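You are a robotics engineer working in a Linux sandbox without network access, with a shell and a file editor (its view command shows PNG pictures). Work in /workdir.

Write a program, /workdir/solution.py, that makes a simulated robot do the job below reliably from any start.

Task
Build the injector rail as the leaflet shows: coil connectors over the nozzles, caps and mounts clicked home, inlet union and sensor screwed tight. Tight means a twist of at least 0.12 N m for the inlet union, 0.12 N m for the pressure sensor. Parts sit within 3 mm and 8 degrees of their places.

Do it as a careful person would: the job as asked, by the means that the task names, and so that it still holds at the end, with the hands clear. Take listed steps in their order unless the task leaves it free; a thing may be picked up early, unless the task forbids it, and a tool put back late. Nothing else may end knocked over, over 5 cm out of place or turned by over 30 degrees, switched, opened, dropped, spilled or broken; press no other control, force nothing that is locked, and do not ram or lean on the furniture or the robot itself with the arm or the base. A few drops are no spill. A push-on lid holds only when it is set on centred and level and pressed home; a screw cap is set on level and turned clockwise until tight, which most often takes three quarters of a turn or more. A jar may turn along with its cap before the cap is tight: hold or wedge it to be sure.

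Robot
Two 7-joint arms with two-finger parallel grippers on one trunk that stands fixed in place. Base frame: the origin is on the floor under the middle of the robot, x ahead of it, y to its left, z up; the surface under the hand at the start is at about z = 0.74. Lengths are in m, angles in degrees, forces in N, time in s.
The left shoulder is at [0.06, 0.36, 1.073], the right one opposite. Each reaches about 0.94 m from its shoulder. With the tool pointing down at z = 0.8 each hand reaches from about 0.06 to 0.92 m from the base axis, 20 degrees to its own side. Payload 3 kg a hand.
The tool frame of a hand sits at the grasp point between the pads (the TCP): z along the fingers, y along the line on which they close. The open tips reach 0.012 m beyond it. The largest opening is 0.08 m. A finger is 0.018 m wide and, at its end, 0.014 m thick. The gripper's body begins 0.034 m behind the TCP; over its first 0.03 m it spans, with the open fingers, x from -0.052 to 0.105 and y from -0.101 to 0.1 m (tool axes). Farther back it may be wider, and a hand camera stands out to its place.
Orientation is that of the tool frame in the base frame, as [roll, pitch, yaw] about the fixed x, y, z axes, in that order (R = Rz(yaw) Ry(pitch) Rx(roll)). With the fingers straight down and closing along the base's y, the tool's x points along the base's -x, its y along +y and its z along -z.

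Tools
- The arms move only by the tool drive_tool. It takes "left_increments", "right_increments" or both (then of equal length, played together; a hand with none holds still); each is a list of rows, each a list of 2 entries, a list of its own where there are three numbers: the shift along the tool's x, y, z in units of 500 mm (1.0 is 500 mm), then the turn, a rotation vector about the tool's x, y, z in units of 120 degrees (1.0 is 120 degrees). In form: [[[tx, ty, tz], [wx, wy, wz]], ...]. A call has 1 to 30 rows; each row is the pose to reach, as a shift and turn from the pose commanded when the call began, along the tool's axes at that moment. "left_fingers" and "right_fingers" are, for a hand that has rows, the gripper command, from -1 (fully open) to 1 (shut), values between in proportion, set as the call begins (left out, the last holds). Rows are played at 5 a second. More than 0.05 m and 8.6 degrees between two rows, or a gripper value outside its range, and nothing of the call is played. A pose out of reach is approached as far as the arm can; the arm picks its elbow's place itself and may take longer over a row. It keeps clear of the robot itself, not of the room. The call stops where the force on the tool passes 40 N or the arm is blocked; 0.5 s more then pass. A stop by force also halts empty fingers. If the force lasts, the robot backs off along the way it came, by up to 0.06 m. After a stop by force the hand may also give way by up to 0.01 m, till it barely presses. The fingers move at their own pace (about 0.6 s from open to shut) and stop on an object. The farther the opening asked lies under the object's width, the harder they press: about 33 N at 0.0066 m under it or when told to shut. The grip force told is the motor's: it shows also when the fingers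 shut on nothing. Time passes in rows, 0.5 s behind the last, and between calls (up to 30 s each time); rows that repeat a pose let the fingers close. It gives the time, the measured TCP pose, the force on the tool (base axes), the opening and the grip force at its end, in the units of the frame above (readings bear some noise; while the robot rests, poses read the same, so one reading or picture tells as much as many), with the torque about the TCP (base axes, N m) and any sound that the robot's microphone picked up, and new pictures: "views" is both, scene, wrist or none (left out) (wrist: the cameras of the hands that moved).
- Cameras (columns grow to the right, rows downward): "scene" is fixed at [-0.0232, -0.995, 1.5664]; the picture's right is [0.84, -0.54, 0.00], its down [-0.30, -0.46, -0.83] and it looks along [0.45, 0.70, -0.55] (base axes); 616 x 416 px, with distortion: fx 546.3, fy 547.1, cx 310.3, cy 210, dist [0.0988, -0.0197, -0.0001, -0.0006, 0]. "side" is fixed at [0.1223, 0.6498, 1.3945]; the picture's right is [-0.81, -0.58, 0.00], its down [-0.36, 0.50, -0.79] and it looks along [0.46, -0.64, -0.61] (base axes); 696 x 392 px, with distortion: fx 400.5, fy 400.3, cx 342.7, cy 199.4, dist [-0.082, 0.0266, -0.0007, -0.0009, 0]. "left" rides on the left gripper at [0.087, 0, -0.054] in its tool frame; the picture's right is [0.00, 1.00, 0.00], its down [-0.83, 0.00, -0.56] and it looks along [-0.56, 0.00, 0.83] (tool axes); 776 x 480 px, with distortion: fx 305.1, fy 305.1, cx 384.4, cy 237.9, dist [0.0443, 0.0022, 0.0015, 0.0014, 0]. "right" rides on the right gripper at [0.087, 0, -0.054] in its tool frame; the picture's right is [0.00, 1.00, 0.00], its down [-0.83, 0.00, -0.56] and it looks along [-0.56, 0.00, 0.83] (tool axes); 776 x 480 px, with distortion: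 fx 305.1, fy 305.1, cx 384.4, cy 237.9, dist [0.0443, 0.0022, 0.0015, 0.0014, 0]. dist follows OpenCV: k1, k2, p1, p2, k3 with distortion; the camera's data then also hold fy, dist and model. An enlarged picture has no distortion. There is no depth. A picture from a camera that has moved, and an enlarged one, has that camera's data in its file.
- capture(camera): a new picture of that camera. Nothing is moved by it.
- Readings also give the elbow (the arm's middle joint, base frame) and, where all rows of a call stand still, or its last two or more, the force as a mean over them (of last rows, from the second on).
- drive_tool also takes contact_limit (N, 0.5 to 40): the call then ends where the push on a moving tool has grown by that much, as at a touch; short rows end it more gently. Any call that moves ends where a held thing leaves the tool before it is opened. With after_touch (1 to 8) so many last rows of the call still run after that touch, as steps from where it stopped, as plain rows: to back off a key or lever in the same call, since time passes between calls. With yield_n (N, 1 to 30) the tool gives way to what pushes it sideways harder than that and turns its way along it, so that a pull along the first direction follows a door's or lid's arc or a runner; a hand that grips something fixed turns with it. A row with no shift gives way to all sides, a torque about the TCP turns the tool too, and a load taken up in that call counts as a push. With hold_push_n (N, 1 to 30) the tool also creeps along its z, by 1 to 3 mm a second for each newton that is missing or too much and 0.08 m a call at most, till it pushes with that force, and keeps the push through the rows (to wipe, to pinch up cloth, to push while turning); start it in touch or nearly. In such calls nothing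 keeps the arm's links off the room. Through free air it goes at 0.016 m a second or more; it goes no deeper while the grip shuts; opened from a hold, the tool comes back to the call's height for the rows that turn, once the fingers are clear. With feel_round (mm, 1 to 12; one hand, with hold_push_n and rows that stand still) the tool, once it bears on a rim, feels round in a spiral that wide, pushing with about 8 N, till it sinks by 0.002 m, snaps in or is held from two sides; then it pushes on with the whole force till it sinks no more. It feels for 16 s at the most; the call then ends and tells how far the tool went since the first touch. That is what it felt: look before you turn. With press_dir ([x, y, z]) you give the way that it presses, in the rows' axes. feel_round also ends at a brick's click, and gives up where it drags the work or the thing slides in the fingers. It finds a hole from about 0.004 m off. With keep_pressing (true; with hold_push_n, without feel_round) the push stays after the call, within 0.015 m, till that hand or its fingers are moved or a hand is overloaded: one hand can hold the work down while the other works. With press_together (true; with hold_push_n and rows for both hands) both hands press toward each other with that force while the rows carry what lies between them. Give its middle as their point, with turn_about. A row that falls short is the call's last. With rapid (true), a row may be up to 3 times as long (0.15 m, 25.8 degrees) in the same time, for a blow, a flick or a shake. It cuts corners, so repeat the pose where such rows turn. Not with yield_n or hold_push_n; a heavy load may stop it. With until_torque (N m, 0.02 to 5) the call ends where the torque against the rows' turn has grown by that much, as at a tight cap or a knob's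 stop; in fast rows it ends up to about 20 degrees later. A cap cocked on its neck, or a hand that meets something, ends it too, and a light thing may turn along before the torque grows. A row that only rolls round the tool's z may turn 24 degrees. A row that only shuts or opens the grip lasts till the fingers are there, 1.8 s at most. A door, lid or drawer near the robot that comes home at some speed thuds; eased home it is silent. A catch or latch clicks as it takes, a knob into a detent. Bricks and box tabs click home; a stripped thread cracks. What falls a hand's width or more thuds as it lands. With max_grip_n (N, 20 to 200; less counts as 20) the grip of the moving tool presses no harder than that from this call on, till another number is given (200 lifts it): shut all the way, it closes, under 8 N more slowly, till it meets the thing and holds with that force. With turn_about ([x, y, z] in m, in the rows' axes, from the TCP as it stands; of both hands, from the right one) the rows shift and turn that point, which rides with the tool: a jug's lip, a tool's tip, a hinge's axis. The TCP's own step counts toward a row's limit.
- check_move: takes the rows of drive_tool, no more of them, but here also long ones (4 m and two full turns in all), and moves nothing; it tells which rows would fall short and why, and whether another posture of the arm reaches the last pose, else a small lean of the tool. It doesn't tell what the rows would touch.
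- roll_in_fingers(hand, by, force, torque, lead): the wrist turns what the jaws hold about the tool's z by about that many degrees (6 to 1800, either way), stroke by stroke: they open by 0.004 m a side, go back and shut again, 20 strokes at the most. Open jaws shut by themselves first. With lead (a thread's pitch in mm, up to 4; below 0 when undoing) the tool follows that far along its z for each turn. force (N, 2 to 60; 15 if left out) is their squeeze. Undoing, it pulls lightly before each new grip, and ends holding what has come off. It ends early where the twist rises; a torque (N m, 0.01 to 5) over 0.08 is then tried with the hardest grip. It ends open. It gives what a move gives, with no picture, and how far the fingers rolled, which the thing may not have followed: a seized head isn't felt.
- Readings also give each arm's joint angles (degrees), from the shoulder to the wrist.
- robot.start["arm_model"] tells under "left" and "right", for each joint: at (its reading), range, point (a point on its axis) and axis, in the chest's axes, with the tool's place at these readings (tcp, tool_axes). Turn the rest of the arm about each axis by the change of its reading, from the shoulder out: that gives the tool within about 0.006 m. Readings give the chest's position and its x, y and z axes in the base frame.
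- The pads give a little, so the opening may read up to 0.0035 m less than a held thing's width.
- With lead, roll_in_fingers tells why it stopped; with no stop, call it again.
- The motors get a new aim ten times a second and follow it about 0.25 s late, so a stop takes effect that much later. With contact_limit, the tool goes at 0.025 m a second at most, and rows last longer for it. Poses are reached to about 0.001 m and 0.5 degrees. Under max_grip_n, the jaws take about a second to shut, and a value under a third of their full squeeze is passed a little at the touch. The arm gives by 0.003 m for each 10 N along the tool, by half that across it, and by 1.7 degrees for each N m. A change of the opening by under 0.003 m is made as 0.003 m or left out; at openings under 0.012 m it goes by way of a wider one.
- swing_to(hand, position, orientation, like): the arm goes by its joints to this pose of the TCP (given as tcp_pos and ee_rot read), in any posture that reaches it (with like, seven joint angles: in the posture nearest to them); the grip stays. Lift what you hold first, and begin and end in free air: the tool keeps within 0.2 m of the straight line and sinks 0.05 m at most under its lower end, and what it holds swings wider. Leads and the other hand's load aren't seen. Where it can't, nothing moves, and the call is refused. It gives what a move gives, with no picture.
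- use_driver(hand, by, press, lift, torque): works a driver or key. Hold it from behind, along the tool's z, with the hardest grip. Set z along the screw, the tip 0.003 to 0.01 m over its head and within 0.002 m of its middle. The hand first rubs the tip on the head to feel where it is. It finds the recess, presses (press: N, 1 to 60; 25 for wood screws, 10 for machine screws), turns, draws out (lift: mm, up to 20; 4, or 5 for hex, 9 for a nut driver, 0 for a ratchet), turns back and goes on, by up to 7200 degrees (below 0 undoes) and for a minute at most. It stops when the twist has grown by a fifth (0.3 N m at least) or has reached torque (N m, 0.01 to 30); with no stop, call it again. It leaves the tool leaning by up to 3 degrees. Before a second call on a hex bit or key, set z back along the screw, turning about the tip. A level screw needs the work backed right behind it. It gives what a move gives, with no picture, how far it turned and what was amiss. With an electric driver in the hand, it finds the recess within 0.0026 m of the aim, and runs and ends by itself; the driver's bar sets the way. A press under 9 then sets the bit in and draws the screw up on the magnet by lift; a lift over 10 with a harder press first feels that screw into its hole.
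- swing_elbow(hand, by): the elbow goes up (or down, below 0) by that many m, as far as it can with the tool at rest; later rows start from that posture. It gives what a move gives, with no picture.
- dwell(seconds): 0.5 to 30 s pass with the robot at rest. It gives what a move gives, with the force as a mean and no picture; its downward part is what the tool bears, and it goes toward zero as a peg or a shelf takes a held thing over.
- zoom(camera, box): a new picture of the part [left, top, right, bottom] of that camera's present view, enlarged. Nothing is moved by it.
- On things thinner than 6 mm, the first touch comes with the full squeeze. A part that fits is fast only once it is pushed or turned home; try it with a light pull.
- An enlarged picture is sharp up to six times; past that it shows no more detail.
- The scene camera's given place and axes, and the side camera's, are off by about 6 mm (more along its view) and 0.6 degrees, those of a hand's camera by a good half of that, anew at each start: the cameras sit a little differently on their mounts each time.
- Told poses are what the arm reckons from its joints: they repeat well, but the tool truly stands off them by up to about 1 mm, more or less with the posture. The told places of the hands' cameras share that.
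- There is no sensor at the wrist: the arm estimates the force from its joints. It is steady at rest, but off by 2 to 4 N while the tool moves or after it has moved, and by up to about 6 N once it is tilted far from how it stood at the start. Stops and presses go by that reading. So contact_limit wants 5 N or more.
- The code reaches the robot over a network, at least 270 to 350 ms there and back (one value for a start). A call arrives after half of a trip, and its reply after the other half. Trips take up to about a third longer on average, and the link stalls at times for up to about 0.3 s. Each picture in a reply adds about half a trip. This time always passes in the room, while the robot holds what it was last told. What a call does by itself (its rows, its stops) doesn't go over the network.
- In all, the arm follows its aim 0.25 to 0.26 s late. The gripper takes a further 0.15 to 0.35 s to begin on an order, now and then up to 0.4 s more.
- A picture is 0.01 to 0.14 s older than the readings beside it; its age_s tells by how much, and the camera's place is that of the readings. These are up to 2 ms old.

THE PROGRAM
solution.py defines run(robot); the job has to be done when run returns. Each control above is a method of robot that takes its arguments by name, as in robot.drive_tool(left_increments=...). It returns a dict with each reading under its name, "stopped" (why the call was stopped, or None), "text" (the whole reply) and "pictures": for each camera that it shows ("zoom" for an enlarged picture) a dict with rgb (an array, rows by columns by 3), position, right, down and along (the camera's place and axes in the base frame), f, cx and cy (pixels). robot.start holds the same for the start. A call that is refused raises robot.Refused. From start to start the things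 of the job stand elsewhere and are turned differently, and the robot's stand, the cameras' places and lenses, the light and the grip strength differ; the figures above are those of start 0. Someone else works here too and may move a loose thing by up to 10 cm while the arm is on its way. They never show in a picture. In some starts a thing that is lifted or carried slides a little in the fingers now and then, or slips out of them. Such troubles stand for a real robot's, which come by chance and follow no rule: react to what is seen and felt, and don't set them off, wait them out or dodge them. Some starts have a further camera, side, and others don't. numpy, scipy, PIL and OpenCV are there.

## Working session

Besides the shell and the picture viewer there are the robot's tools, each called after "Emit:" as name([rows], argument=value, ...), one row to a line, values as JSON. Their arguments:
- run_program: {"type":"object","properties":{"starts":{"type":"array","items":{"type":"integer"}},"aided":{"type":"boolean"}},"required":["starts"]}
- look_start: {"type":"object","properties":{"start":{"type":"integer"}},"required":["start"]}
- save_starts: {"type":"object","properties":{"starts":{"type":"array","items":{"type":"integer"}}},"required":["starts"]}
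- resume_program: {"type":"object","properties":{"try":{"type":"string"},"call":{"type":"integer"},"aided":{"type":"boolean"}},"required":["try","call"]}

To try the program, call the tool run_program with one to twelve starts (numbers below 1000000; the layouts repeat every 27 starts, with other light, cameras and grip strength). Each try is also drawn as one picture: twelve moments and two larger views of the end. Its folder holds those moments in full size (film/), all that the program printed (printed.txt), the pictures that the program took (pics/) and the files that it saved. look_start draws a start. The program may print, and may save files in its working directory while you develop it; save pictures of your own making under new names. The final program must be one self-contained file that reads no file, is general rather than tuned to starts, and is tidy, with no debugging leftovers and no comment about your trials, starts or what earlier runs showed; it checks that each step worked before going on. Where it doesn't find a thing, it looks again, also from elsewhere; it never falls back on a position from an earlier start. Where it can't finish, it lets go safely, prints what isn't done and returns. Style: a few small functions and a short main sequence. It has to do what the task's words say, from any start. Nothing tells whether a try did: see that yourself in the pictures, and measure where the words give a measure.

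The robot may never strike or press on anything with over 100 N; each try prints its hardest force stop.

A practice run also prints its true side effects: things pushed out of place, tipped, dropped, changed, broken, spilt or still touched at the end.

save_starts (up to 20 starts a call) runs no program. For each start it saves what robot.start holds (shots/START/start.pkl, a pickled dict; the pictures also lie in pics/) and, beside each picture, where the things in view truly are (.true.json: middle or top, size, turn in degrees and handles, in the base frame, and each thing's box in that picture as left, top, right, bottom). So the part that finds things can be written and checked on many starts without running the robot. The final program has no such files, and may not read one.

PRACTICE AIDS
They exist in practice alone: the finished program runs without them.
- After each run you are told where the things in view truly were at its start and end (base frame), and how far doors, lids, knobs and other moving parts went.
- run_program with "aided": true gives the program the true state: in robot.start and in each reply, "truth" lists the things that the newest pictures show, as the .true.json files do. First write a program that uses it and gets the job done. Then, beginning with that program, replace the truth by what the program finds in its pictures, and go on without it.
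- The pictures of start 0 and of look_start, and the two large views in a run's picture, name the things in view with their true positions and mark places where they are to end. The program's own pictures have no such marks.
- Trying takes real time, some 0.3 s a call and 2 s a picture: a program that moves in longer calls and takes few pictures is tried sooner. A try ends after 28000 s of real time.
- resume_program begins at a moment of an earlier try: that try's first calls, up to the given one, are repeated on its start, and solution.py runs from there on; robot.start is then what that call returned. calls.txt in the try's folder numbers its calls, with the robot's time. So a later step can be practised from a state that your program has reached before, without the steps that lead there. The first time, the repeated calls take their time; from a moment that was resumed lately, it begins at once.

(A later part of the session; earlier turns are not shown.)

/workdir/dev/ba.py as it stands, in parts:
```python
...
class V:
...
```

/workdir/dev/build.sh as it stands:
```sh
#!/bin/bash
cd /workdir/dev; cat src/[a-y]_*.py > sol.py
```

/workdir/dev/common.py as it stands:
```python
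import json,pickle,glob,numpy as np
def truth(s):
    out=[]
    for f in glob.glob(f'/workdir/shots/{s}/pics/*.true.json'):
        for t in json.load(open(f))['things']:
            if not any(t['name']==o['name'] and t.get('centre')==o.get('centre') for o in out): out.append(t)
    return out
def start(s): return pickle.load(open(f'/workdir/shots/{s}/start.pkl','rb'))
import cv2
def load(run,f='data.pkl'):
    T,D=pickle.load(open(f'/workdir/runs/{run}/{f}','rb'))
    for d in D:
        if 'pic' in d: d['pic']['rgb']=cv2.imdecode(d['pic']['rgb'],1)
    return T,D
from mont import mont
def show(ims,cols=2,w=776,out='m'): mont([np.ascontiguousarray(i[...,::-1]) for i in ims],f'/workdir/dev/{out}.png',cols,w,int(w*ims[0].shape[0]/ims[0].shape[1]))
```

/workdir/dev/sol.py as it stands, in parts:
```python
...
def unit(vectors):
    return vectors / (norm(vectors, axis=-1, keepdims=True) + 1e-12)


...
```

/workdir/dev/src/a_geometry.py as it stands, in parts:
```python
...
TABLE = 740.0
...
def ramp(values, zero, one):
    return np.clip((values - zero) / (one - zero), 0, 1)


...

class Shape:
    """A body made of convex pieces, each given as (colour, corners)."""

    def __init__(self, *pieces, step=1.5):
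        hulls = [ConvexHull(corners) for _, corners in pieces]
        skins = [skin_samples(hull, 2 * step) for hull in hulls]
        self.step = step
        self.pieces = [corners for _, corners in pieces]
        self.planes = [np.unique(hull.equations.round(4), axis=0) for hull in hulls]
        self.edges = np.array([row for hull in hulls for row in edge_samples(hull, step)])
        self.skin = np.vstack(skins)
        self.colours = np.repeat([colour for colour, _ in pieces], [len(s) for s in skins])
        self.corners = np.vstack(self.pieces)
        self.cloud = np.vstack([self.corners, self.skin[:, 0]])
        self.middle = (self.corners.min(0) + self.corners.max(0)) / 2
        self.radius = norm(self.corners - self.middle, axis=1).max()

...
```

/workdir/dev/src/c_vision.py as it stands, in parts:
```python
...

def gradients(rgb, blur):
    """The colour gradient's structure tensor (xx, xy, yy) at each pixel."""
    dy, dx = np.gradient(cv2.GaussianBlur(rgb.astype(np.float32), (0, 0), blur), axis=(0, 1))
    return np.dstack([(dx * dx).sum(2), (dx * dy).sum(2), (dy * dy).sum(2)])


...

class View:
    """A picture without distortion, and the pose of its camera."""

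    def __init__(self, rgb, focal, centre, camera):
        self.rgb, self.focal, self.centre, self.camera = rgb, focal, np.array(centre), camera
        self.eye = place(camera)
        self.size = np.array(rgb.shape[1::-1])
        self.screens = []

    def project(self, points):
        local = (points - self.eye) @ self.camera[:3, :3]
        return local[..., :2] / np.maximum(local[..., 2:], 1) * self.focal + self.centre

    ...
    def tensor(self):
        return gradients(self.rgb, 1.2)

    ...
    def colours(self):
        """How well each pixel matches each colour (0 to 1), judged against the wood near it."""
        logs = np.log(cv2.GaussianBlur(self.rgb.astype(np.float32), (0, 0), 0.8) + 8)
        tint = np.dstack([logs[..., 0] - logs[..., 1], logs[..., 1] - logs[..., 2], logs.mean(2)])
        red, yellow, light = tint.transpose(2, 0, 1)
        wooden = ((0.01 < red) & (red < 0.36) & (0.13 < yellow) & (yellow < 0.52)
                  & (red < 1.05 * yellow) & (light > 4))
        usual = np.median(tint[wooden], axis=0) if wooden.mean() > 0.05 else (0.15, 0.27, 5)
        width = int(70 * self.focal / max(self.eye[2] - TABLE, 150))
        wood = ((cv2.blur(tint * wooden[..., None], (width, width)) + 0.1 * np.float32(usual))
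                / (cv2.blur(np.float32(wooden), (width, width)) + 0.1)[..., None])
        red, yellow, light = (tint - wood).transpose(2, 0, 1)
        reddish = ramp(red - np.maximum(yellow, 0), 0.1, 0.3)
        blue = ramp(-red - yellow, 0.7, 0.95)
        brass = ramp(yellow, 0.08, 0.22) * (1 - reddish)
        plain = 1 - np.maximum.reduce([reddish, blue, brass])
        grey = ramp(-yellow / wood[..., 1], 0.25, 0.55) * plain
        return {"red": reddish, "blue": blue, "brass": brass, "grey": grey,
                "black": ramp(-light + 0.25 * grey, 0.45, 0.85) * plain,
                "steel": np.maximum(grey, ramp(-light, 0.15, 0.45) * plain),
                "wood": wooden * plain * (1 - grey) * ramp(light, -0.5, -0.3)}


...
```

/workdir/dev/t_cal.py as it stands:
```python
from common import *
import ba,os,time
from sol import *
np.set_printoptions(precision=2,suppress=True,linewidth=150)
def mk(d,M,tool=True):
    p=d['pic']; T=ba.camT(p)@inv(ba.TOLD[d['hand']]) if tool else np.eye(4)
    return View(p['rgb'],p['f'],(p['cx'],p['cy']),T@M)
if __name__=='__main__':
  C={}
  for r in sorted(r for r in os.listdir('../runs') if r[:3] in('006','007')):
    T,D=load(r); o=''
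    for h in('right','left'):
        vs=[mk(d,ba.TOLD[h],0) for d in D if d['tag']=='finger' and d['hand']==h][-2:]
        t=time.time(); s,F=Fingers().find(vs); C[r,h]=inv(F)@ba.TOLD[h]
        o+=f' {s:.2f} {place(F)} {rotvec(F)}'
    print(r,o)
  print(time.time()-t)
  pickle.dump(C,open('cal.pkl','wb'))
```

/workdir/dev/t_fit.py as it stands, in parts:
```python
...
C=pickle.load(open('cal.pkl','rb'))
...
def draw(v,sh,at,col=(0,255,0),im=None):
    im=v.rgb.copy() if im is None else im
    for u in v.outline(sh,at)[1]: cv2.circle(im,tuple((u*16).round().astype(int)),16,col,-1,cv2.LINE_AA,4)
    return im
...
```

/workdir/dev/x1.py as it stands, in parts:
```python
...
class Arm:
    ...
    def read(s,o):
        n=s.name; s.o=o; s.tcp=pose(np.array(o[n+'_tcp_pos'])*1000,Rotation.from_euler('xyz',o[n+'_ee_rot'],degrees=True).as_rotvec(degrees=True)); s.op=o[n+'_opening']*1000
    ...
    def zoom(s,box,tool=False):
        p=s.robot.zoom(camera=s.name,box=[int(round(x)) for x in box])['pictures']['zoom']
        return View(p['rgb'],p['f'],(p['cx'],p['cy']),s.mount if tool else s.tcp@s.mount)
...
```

View /workdir/dev/m.png

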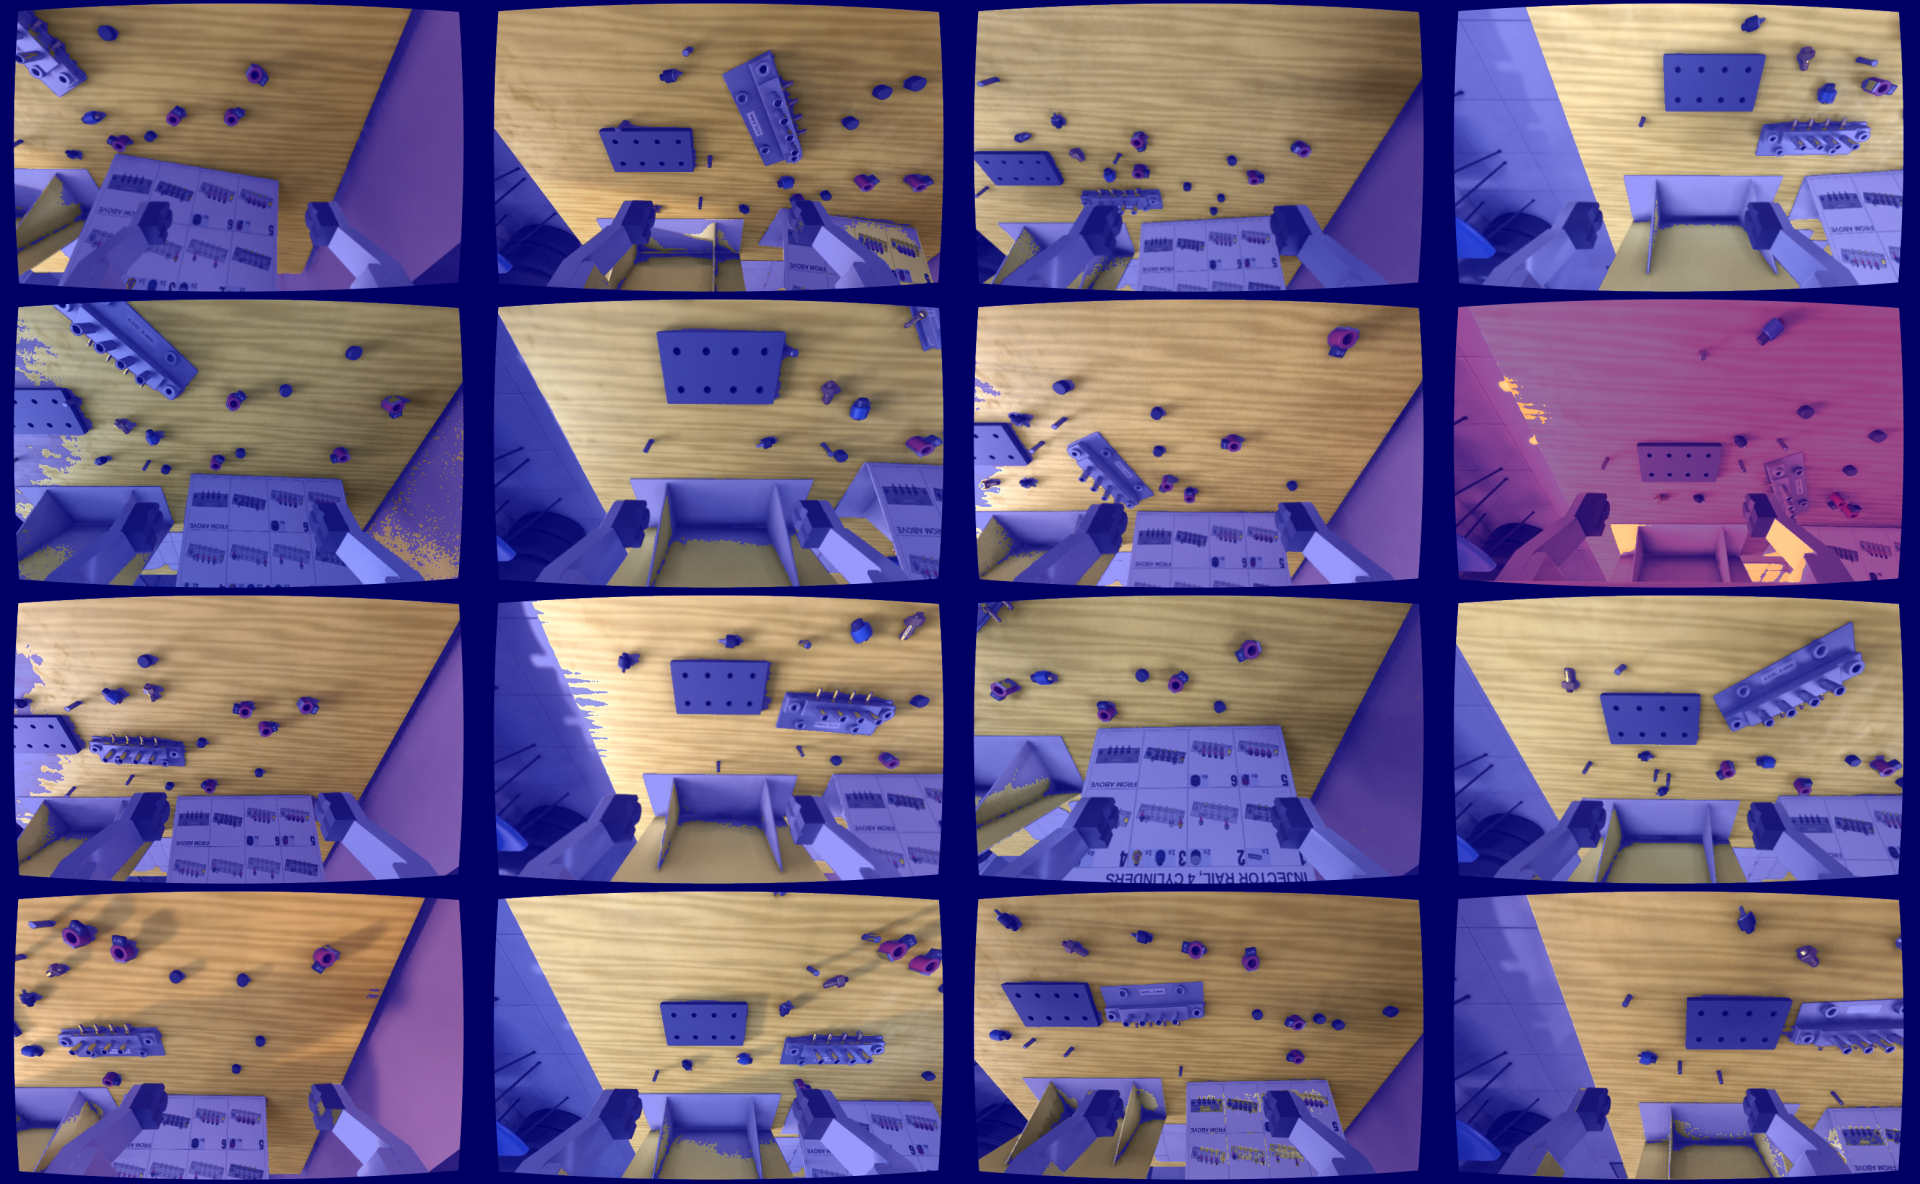

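```bash
cd /workdir/dev
cat > t5.py <<'E'
from t_fit import *
for s in range(27):
    st=start(s); print(s,[np.median(st['pictures'][h]['rgb'][:220,150:-150].reshape(-1,3),0).astype(int).tolist() for h in('left','right')],end='; ')
print()
for r in sorted(r for r in os.listdir('../runs') if r[:3]=='007')[:5]:
    T,D=load(r)
    for h in('left','right'):
        m=np.array([np.median(d['pic']['rgb'][:220,150:-150].reshape(-1,3),0) for d in D if d['hand']==h and d['tag']=='survey'])
        z=np.array([np.median(d['pic']['rgb'].reshape(-1,3),0) for d in D if d['hand']==h and 'thing' in d])
        print(r,h,m[:,1],np.log(m[:,0]/m[:,1]),np.log(m[:,1]/m[:,2]),z[:5,1],np.log(z[:5,1]/z[:5,2]))
st=start(9); a=st['pictures']['right']['rgb']; m=np.median(a[:220,150:-150].reshape(-1,3),0)
show([a,np.clip(a*np.array([175,148,110])/m,0,255).astype(np.uint8)],2,776)
E
python t5.py
```

```text
0 [[164, 133, 98], [161, 142, 119]]; 1 [[140, 113, 79], [147, 122, 86]]; 2 [[172, 152, 118], [196, 176, 139]]; 3 [[153, 123, 87], [171, 141, 101]]; 4 [[168, 147, 111], [213, 193, 149]]; 5 [[150, 135, 105], [155, 141, 126]]; 6 [[149, 126, 99], [150, 133, 107]]; 7 [[136, 125, 97], [160, 141, 111]]; 8 [[153, 129, 93], [154, 140, 109]]; 9 [[188, 157, 117], [255, 135, 69]]; 10 [[137, 116, 88], [148, 132, 115]]; 11 [[148, 135, 105], [175, 150, 113]]; 12 [[155, 133, 99], [190, 171, 136]]; 13 [[147, 128, 102], [162, 140, 113]]; 14 [[176, 145, 108], [204, 174, 135]]; 15 [[116, 99, 74], [149, 141, 114]]; 16 [[146, 127, 98], [162, 144, 119]]; 17 [[158, 140, 103], [185, 163, 124]]; 18 [[130, 119, 90], [168, 152, 114]]; 19 [[134, 115, 90], [180, 160, 130]]; 20 [[184, 141, 97], [204, 177, 132]]; 21 [[169, 135, 94], [163, 136, 100]]; 22 [[158, 129, 97], [158, 139, 106]]; 23 [[145, 117, 84], [176, 146, 104]];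 24 [[190, 149, 101], [150, 131, 101]]; 25 [[176, 148, 108], [208, 173, 126]]; 26 [[160, 124, 81], [170, 139, 109]]; 
007_start109 left [119. 130. 128. 160. 155. 156.] [0.22 0.24 0.24 0.13 0.12 0.12] [0.23 0.21 0.22 0.24 0.22 0.22] [134. 162. 128. 156.] [0.23 0.24 0.23 0.21]
007_start109 right [164. 167. 150. 163. 168. 176.] [0.11 0.11 0.12 0.1  0.1  0.11] [0.22 0.21 0.21 0.21 0.2  0.21] [137. 170. 137. 156. 130.] [0.24 0.24 0.22 0.2  0.26]
007_start111 left [117. 111.  94. 125. 129. 126.] [0.16 0.17 0.18 0.13 0.12 0.13] [0.23 0.23 0.24 0.21 0.21 0.2 ] [108. 129. 140. 131. 148.] [0.22 0.19 0.2  0.22 0.19]
007_start111 right [132. 139. 139. 125. 129. 146.] [0.13 0.13 0.13 0.13 0.12 0.12] [0.23 0.22 0.22 0.21 0.09 0.2 ] [101. 145.  86.  81. 138.] [0.14 0.23 0.26 0.24 0.22]
007_start112 left [128. 131. 116. 135. 140. 156.] [0.09 0.1  0.12 0.09 0.1  0.08] [0.19 0.23 0.23 0.2  0.22 0.19] [ 98. 130. 110. 120. 140.] [0.24 0.24 0.22 0.24 0.19]
007_start112 right [139. 157. 159. 119. 136. 142.] [0.07 0.09 0.08 0.13 0.13 0.11] [0.19 0.23 0.22 0.13 0.25 0.19] [131. 120. 110. 112. 103.] [0.27 0.28 0.26 0.25 0.24]
007_start115 left [114. 102.  93. 113. 124. 125.] [0.16 0.17 0.19 0.15 0.14 0.14] [0.28 0.29 0.3  0.28 0.27 0.27] [112.  80. 119.  82.  91.] [0.3  0.34 0.26 0.31 0.29]
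007_start115 right [143. 150. 135. 122. 111. 140.] [0.13 0.14 0.15 0.17 0.17 0.16] [0.29 0.29 0.31 0.28 0.2  0.27] [120. 114. 134.  97. 121.] [0.33 0.33 0.34 0.33 0.32]
007_start117 left [125. 102.  98. 113. 136. 140.] [0.15 0.2  0.2  0.16 0.13 0.1 ] [0.3  0.35 0.35 0.33 0.33 0.29] [112.  98.  99.  81. 125.] [0.35 0.38 0.35 0.28 0.33]
007_start117 right [159. 174. 160. 121. 148. 151.] [0.1  0.12 0.12 0.05 0.13 0.09] [0.19 0.3  0.3  0.22 0.31 0.23] [168. 174. 137. 153. 109.] [0.33 0.27 0.34 0.34 0.24]
```

View /workdir/dev/m.png

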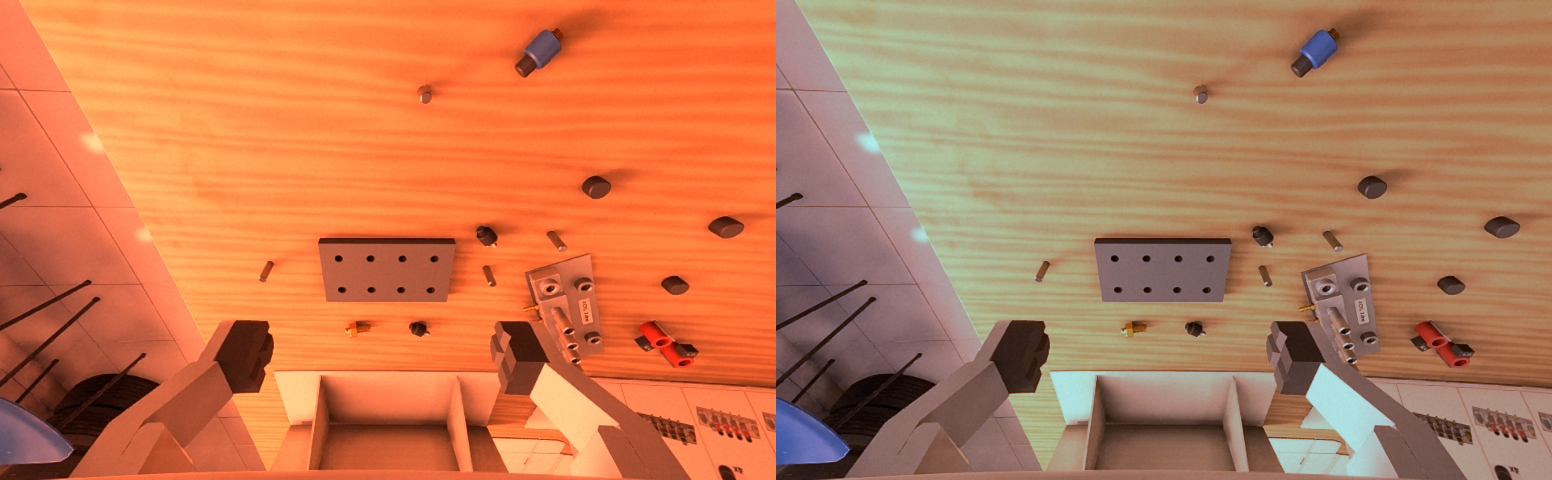

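```bash
cd /workdir/dev && cat > ../solution.py <<'E'
import numpy as np
def run(robot):
    m=lambda p:np.median(p['rgb'][:220,150:-150].reshape(-1,3),0)
    print({h:m(p) for h,p in robot.start['pictures'].items()})
    for k in range(2):
        print(m(robot.capture(camera='right')['pictures']['right']), m(robot.zoom(camera='right',box=[0,0,776,480])['pictures']['zoom']),m(robot.zoom(camera='right',box=[300,260,430,340])['pictures']['zoom']))
        robot.dwell(seconds=10)
E
python - <<'E'
from t_fit import *
for r in sorted(r for r in os.listdir('../runs') if r[:3] in('006','007')):
    T,D=load(r)
    m=np.array([np.median(d['pic']['rgb'][::4,::4].reshape(-1,3),0) for d in D if 'pic' in d]); print(r,len(m),np.percentile(np.log(m[:,0]/m[:,2]),[0,50,100]),np.percentile(m[:,1],[0,50,100]))
print([(s,h,np.median(p['rgb'].reshape(-1,3),0)) for s in range(27) for h,p in start(s)['pictures'].items() if not 0<np.log(np.median(p['rgb'][...,0])/np.median(p['rgb'][...,2]))<.7])
E
```

```text
006_start2 78 [0.11 0.34 0.54] [113.  144.5 192. ]
006_start25 78 [0.23 0.48 0.58] [100. 143. 191.]
006_start48 78 [0.32 0.47 0.7 ] [108.5 145.  187. ]
006_start52 78 [0.22 0.53 0.67] [ 81. 132. 166.]
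007_start109 30 [0.19 0.32 0.42] [113.  143.5 171. ]
007_start111 30 [0.22 0.33 0.44] [ 81.  119.5 148. ]
007_start112 31 [0.16 0.3  0.45] [ 98. 127. 175.]
007_start115 32 [0.19 0.41 0.57] [ 80.  110.5 164. ]
007_start117 31 [0.22 0.45 0.58] [ 81. 129. 188.]
007_start120 31 [0.27 0.43 0.53] [ 82. 126. 158.]
007_start122 28 [0.2  0.39 0.48] [ 88. 117. 191.]
007_start124 31 [0.23 0.47 0.61] [111. 143. 202.]
007_start125 32 [0.22 0.44 0.57] [ 92. 135. 190.]
007_start128 29 [0.28 0.5  0.61] [127. 158. 219.]
007_start131 30 [0.24 0.41 0.51] [113. 138. 162.]
007_start134 31 [0.11 0.33 0.39] [111. 153. 190.]
[(9, 'right', array([254., 118.,  64.]))]
```

Emit:
run_program(starts=[9], aided=true)

```text
start 9: the program ran to its end; ended at 25 s after 8 calls; force stops 0; side effects: none; picture: runs/013_start9/film.png
truly, at the start (base frame, m): rail body middle [0.768, -0.015, 0.771], turned 25.0 degrees; plunger middle [0.449, -0.251, 0.757], turned 128.0 degrees; injector coil middle [0.829, 0.174, 0.754], turned -89.0 degrees; plunger middle [0.666, -0.446, 0.757], turned 68.0 degrees; injector coil middle [0.667, 0.265, 0.754], turned -4.0 degrees; plunger middle [0.616, -0.076, 0.757], turned -127.0 degrees; injector coil middle [0.792, 0.117, 0.754], turned 50.0 degrees; plunger middle [0.673, -0.147, 0.757], turned -32.0 degrees; injector coil middle [0.477, 0.42, 0.754], turned 79.0 degrees; rubber mount middle [0.793, -0.231, 0.75], turned -121.0 degrees; rubber mount middle [0.615, -0.157, 0.75], turned -137.0 degrees; inlet union middle [0.793, -0.33, 0.749], turned -179.0 degrees; pressure sensor middle [0.418, -0.152, 0.751], turned -42.0 degrees; coil cap middle [0.601, 0.115, 0.748], turned 149.0 degrees; coil cap middle [0.548, -0.05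, 0.748], turned -20.0 degrees; coil cap middle [0.81, 0.44, 0.748], turned -174.0 degrees
truly, at the end (base frame, m): rail body middle [0.768, -0.015, 0.771], turned 25.0 degrees; plunger middle [0.449, -0.251, 0.757], turned 128.0 degrees; injector coil middle [0.829, 0.174, 0.754], turned -89.0 degrees; plunger middle [0.666, -0.446, 0.757], turned 68.0 degrees; injector coil middle [0.667, 0.265, 0.754], turned -4.0 degrees; plunger middle [0.616, -0.076, 0.757], turned -127.0 degrees; injector coil middle [0.792, 0.117, 0.754], turned 50.0 degrees; plunger middle [0.673, -0.147, 0.757], turned -32.0 degrees; injector coil middle [0.477, 0.42, 0.754], turned 79.0 degrees; rubber mount middle [0.793, -0.231, 0.75], turned -121.0 degrees; rubber mount middle [0.615, -0.157, 0.75], turned -137.0 degrees; inlet union middle [0.793, -0.33, 0.749], turned -179.0 degrees; pressure sensor middle [0.418, -0.152, 0.751], turned -42.0 degrees; coil cap middle [0.601, 0.115, 0.748], turned 149.0 degrees; coil cap middle [0.548, -0.05, 0.748], turned -20.0 degrees; coil cap middle [0.81, 0.44, 0.748], turned -174.0 degrees
{'scene': array([145., 131., 107.]), 'right': array([255., 135.,  69.]), 'left': array([188., 157., 117.]), 'side': array([161., 145., 123.])}
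[255. 129.  66.] [255. 131.  67.] [192.  96.  68.]
[255. 136.  70.] [255. 159.  82.] [170.  85.  59.]
```

```bash
cd /workdir/dev && python - <<'E'
s=open('src/a_geometry.py').read()
s=s.replace('''class Shape:
''','''def bounds(hull):
    """The planes of a convex piece's faces and of the box round it."""
    sides = np.column_stack([np.vstack([np.eye(3), -np.eye(3)]),
                             np.concatenate([-hull.max_bound, hull.min_bound])])
    return np.unique(np.vstack([hull.equations, sides]).round(4), axis=0)


class Shape:
''').replace("[np.unique(hull.equations.round(4), axis=0) for hull in hulls]","[bounds(hull) for hull in hulls]")
open('src/a_geometry.py','w').write(s)
s=open('src/c_vision.py').read()
a=s.index('        logs = np.log(cv2.Gauss'); b=s.index('        reddish = ')
s=s[:a]+'''        tint = tints(cv2.GaussianBlur(self.rgb, (0, 0), 0.8))
        wood = wood_around(tint, 70 * self.focal / max(self.eye[2] - TABLE, 150))
        red, yellow, light = (tint - wood).transpose(2, 0, 1)
'''+s[b:]
s=s.replace('''"wood": wooden * plain * (1 - grey) * ramp(light, -0.5, -0.3)}''','''"wood": (abs(red) < 0.13) * plain * (1 - grey) * ramp(light, -0.5, -0.3)}''')
s=s.replace('''class View:
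''','''def tints(rgb):
    """Redness, yellowness and lightness; shade changes only the last."""
    return np.log(rgb + 8) @ np.float32([[1, 0, 1 / 3], [-1, 1, 1 / 3], [0, -1, 1 / 3]])


def wood_around(tint, width):
    """The tint of the table's wood near each pixel, followed gradually into glare and shade."""
    sparse = tint[::4, ::4]
    wood = np.broadcast_to(tints(WOOD), sparse.shape)
    window = (int(width / 4) + 1,) * 2
    for _ in range(3):
        wooden = np.float32((abs(sparse - wood) < (0.09, 0.08, 0.55)).all(2))
        wood = ((cv2.blur(sparse * wooden[..., None], window) + 0.03 * wood)
                / (cv2.blur(wooden, window) + 0.03)[..., None])
    return cv2.resize(wood, tint.shape[1::-1])


def balanced(rgb, gains):
    """A picture without its camera's colour cast; clipped channels are filled in as for wood."""
    levels = np.float32(rgb * gains)
    return np.where(rgb > 251, (levels / WOOD).max(2, keepdims=True) * WOOD, levels)


class View:
''').replace('''def gradients(''','''WOOD = np.float32([165, 140, 105])


def gradients(''').replace("rgb.astype(np.float32), (0, 0), blur","rgb, (0, 0), blur")
open('src/c_vision.py','w').write(s)
s=open('t_cal.py').read()
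s=s.replace("View(p['rgb'],","View(balanced(p['rgb'],d.get('gains',1)),")
s=s.replace("def mk(","""def gains(rgb):
    g=WOOD/np.median(rgb[:260,150:-150].reshape(-1,3),0); return g/g[1]
_load=load
def load(r):
    T,D=_load(r)
    for h in('left','right'):
        f=glob.glob(f'../runs/{r}/pics/000_{h}.png')
        g=gains(cv2.imread(f[0])[...,::-1]) if f else gains([d for d in D if d['hand']==h and d['tag'] in('survey','fingers')][1]['pic']['rgb'])
        for d in D:
            if d['hand']==h: d['gains']=g
    return T,D
def u8(v): return np.clip(v.rgb,0,255).astype(np.uint8)
def mk(""")
open('t_cal.py','w').write(s)
s=open('t_fit.py').read().replace("v.rgb.copy()","u8(v)"); open('t_fit.py','w').write(s)
E
./build.sh; cat > t4.py <<'E'
from t_fit import *
ims=[]
for s in (0,1,5,7,9,10,14,15,20,23):
    st=start(s)
    for h in('left','right'):
        b=ba.V(st['pictures'][h]); v=View(balanced(b.rgb,gains(b.rgb)),b.f,b.c,b.T)
        t=time.time(); w=v.colours['wood']>.5; t=time.time()-t
        w2=ndimage.binary_opening(w,iterations=2); l,n=ndimage.label(w2); main=l==np.bincount(l[l>0]).argmax()
        im=u8(v); im[~w]=(im[~w]*.6+np.array([0,0,100])).astype(np.uint8); im[w&~main]=(im[w&~main]*.6+np.array([0,100,0])).astype(np.uint8); ims.append(im)
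show(ims,4,480); print(t)
E
python t4.py
```

```text
0.01807856559753418
```

View /workdir/dev/m.png

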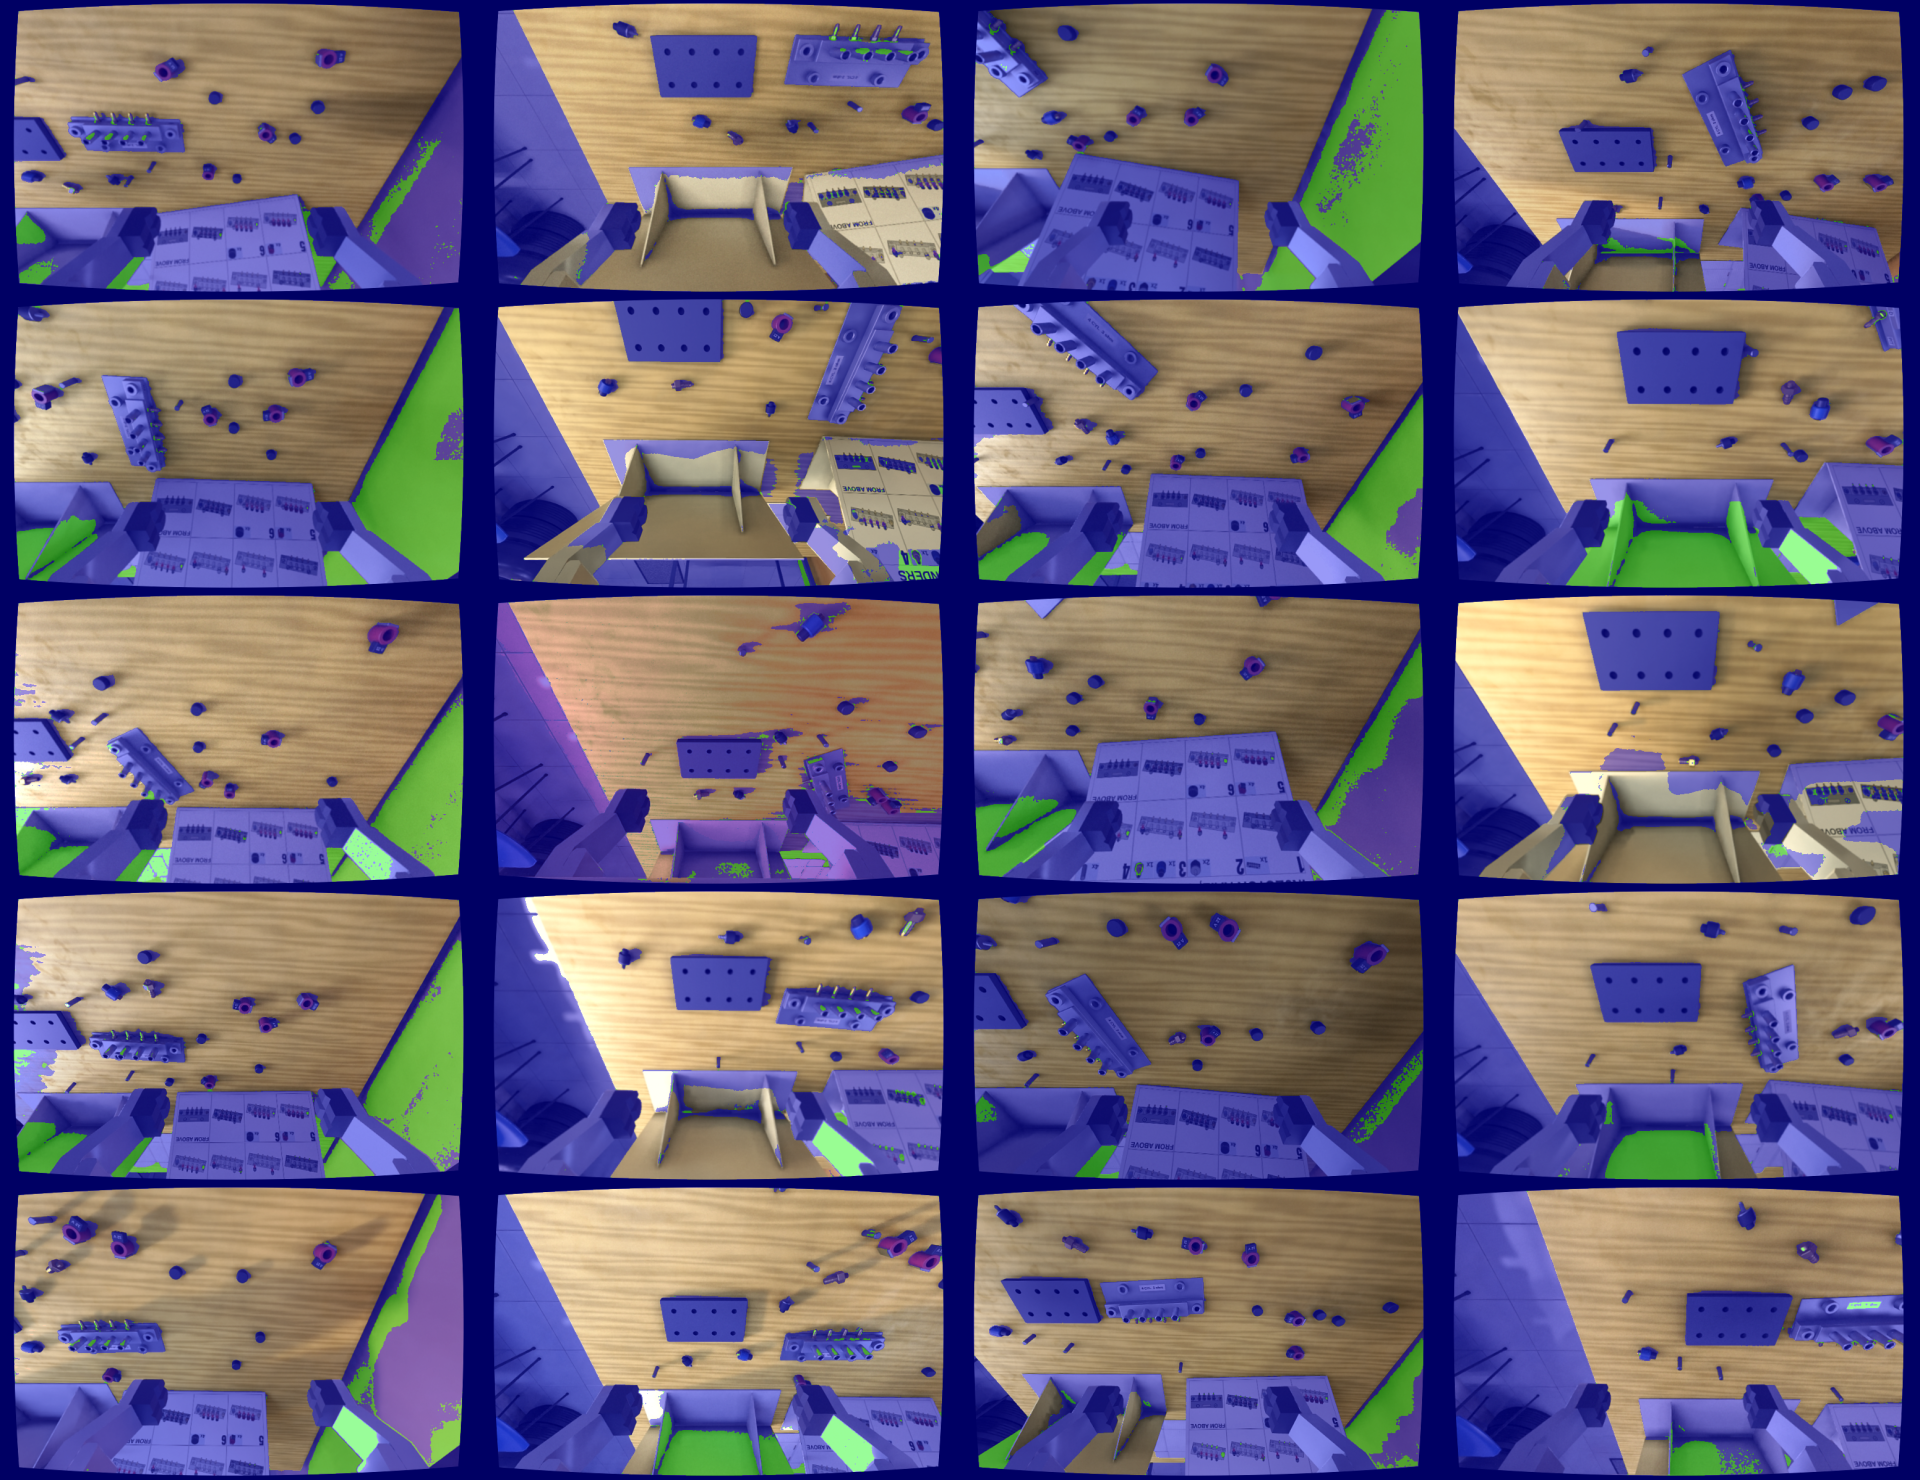

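```bash
cd /workdir/dev && python - <<'E'
s=open('src/c_vision.py').read()
s=s.replace("for _ in range(3):\n        wooden = np.float32((abs(sparse - wood) < (0.09, 0.08, 0.55)).all(2))","for limits in (0.09, 0.09, 0.6), (0.05, 0.06, 0.4), (0.04, 0.05, 0.4):\n        wooden = np.float32((abs(sparse - wood) < limits).all(2))")
s=s.replace('''def balanced(''','''def white_balance(rgb):
    """Gains that give the table, which fills most of this picture, the colour of wood."""
    red, yellow, _ = np.percentile(tints(np.float32(rgb[rgb.max(2) < 252])), 60, axis=0)
    return WOOD / ((WOOD[1] + 8) * np.exp([red, 0, -yellow]) - 8)


def balanced(''')
open('src/c_vision.py','w').write(s)
s=open('t_cal.py').read()
a=s.index("        f=glob"); b=s.index("        for d in D:\n            if d['hand']")
s=s[:a]+"        c=[d for d in D if d['hand']==h and d['tag'] in('survey','fingers')][-1]; g=white_balance(c['pic']['rgb'][:300,100:-100])\n"+s[b:]
open('t_cal.py','w').write(s)
E
./build.sh; cat > t4.py <<'E'
from t_fit import *
ims=[]
GX,GY=np.arange(200,1000,5),np.arange(-800,900,5)
G=np.stack([*np.meshgrid(GX,GY,indexing='ij'),np.full((len(GX),len(GY)),TABLE)],-1)
for r in sorted(r for r in os.listdir('../runs') if r[:3]=='007'):
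    T,D=load(r); V=np.zeros(G.shape[:2]); W=V+1e-9; I=np.zeros(G.shape)
    for d in D:
        if d['tag']!='survey': continue
        v=mk(d,C[r,d['hand']]); U=np.float32(v.project(G))
        w=np.float32((v.colours['wood']>.5)&(v.tensor[...,0]+v.tensor[...,2]<150))*2-1; w[315:]=0
        a=cv2.remap(w,U[...,0],U[...,1],cv2.INTER_NEAREST); k=unit(v.eye-G)[...,2]**6
        V+=a*k; W+=abs(a)*k; I+=cv2.remap(v.rgb,U[...,0],U[...,1],cv2.INTER_LINEAR)*(abs(a)*k)[...,None]
    im=np.clip(I/W[...,None],0,255); im[V<=0]=im[V<=0]*.6+[0,0,100]; ims.append(im.astype(np.uint8)[::-1,::-1])
show(ims,3,660)
E
python t4.py
```

```text
(no output)
```

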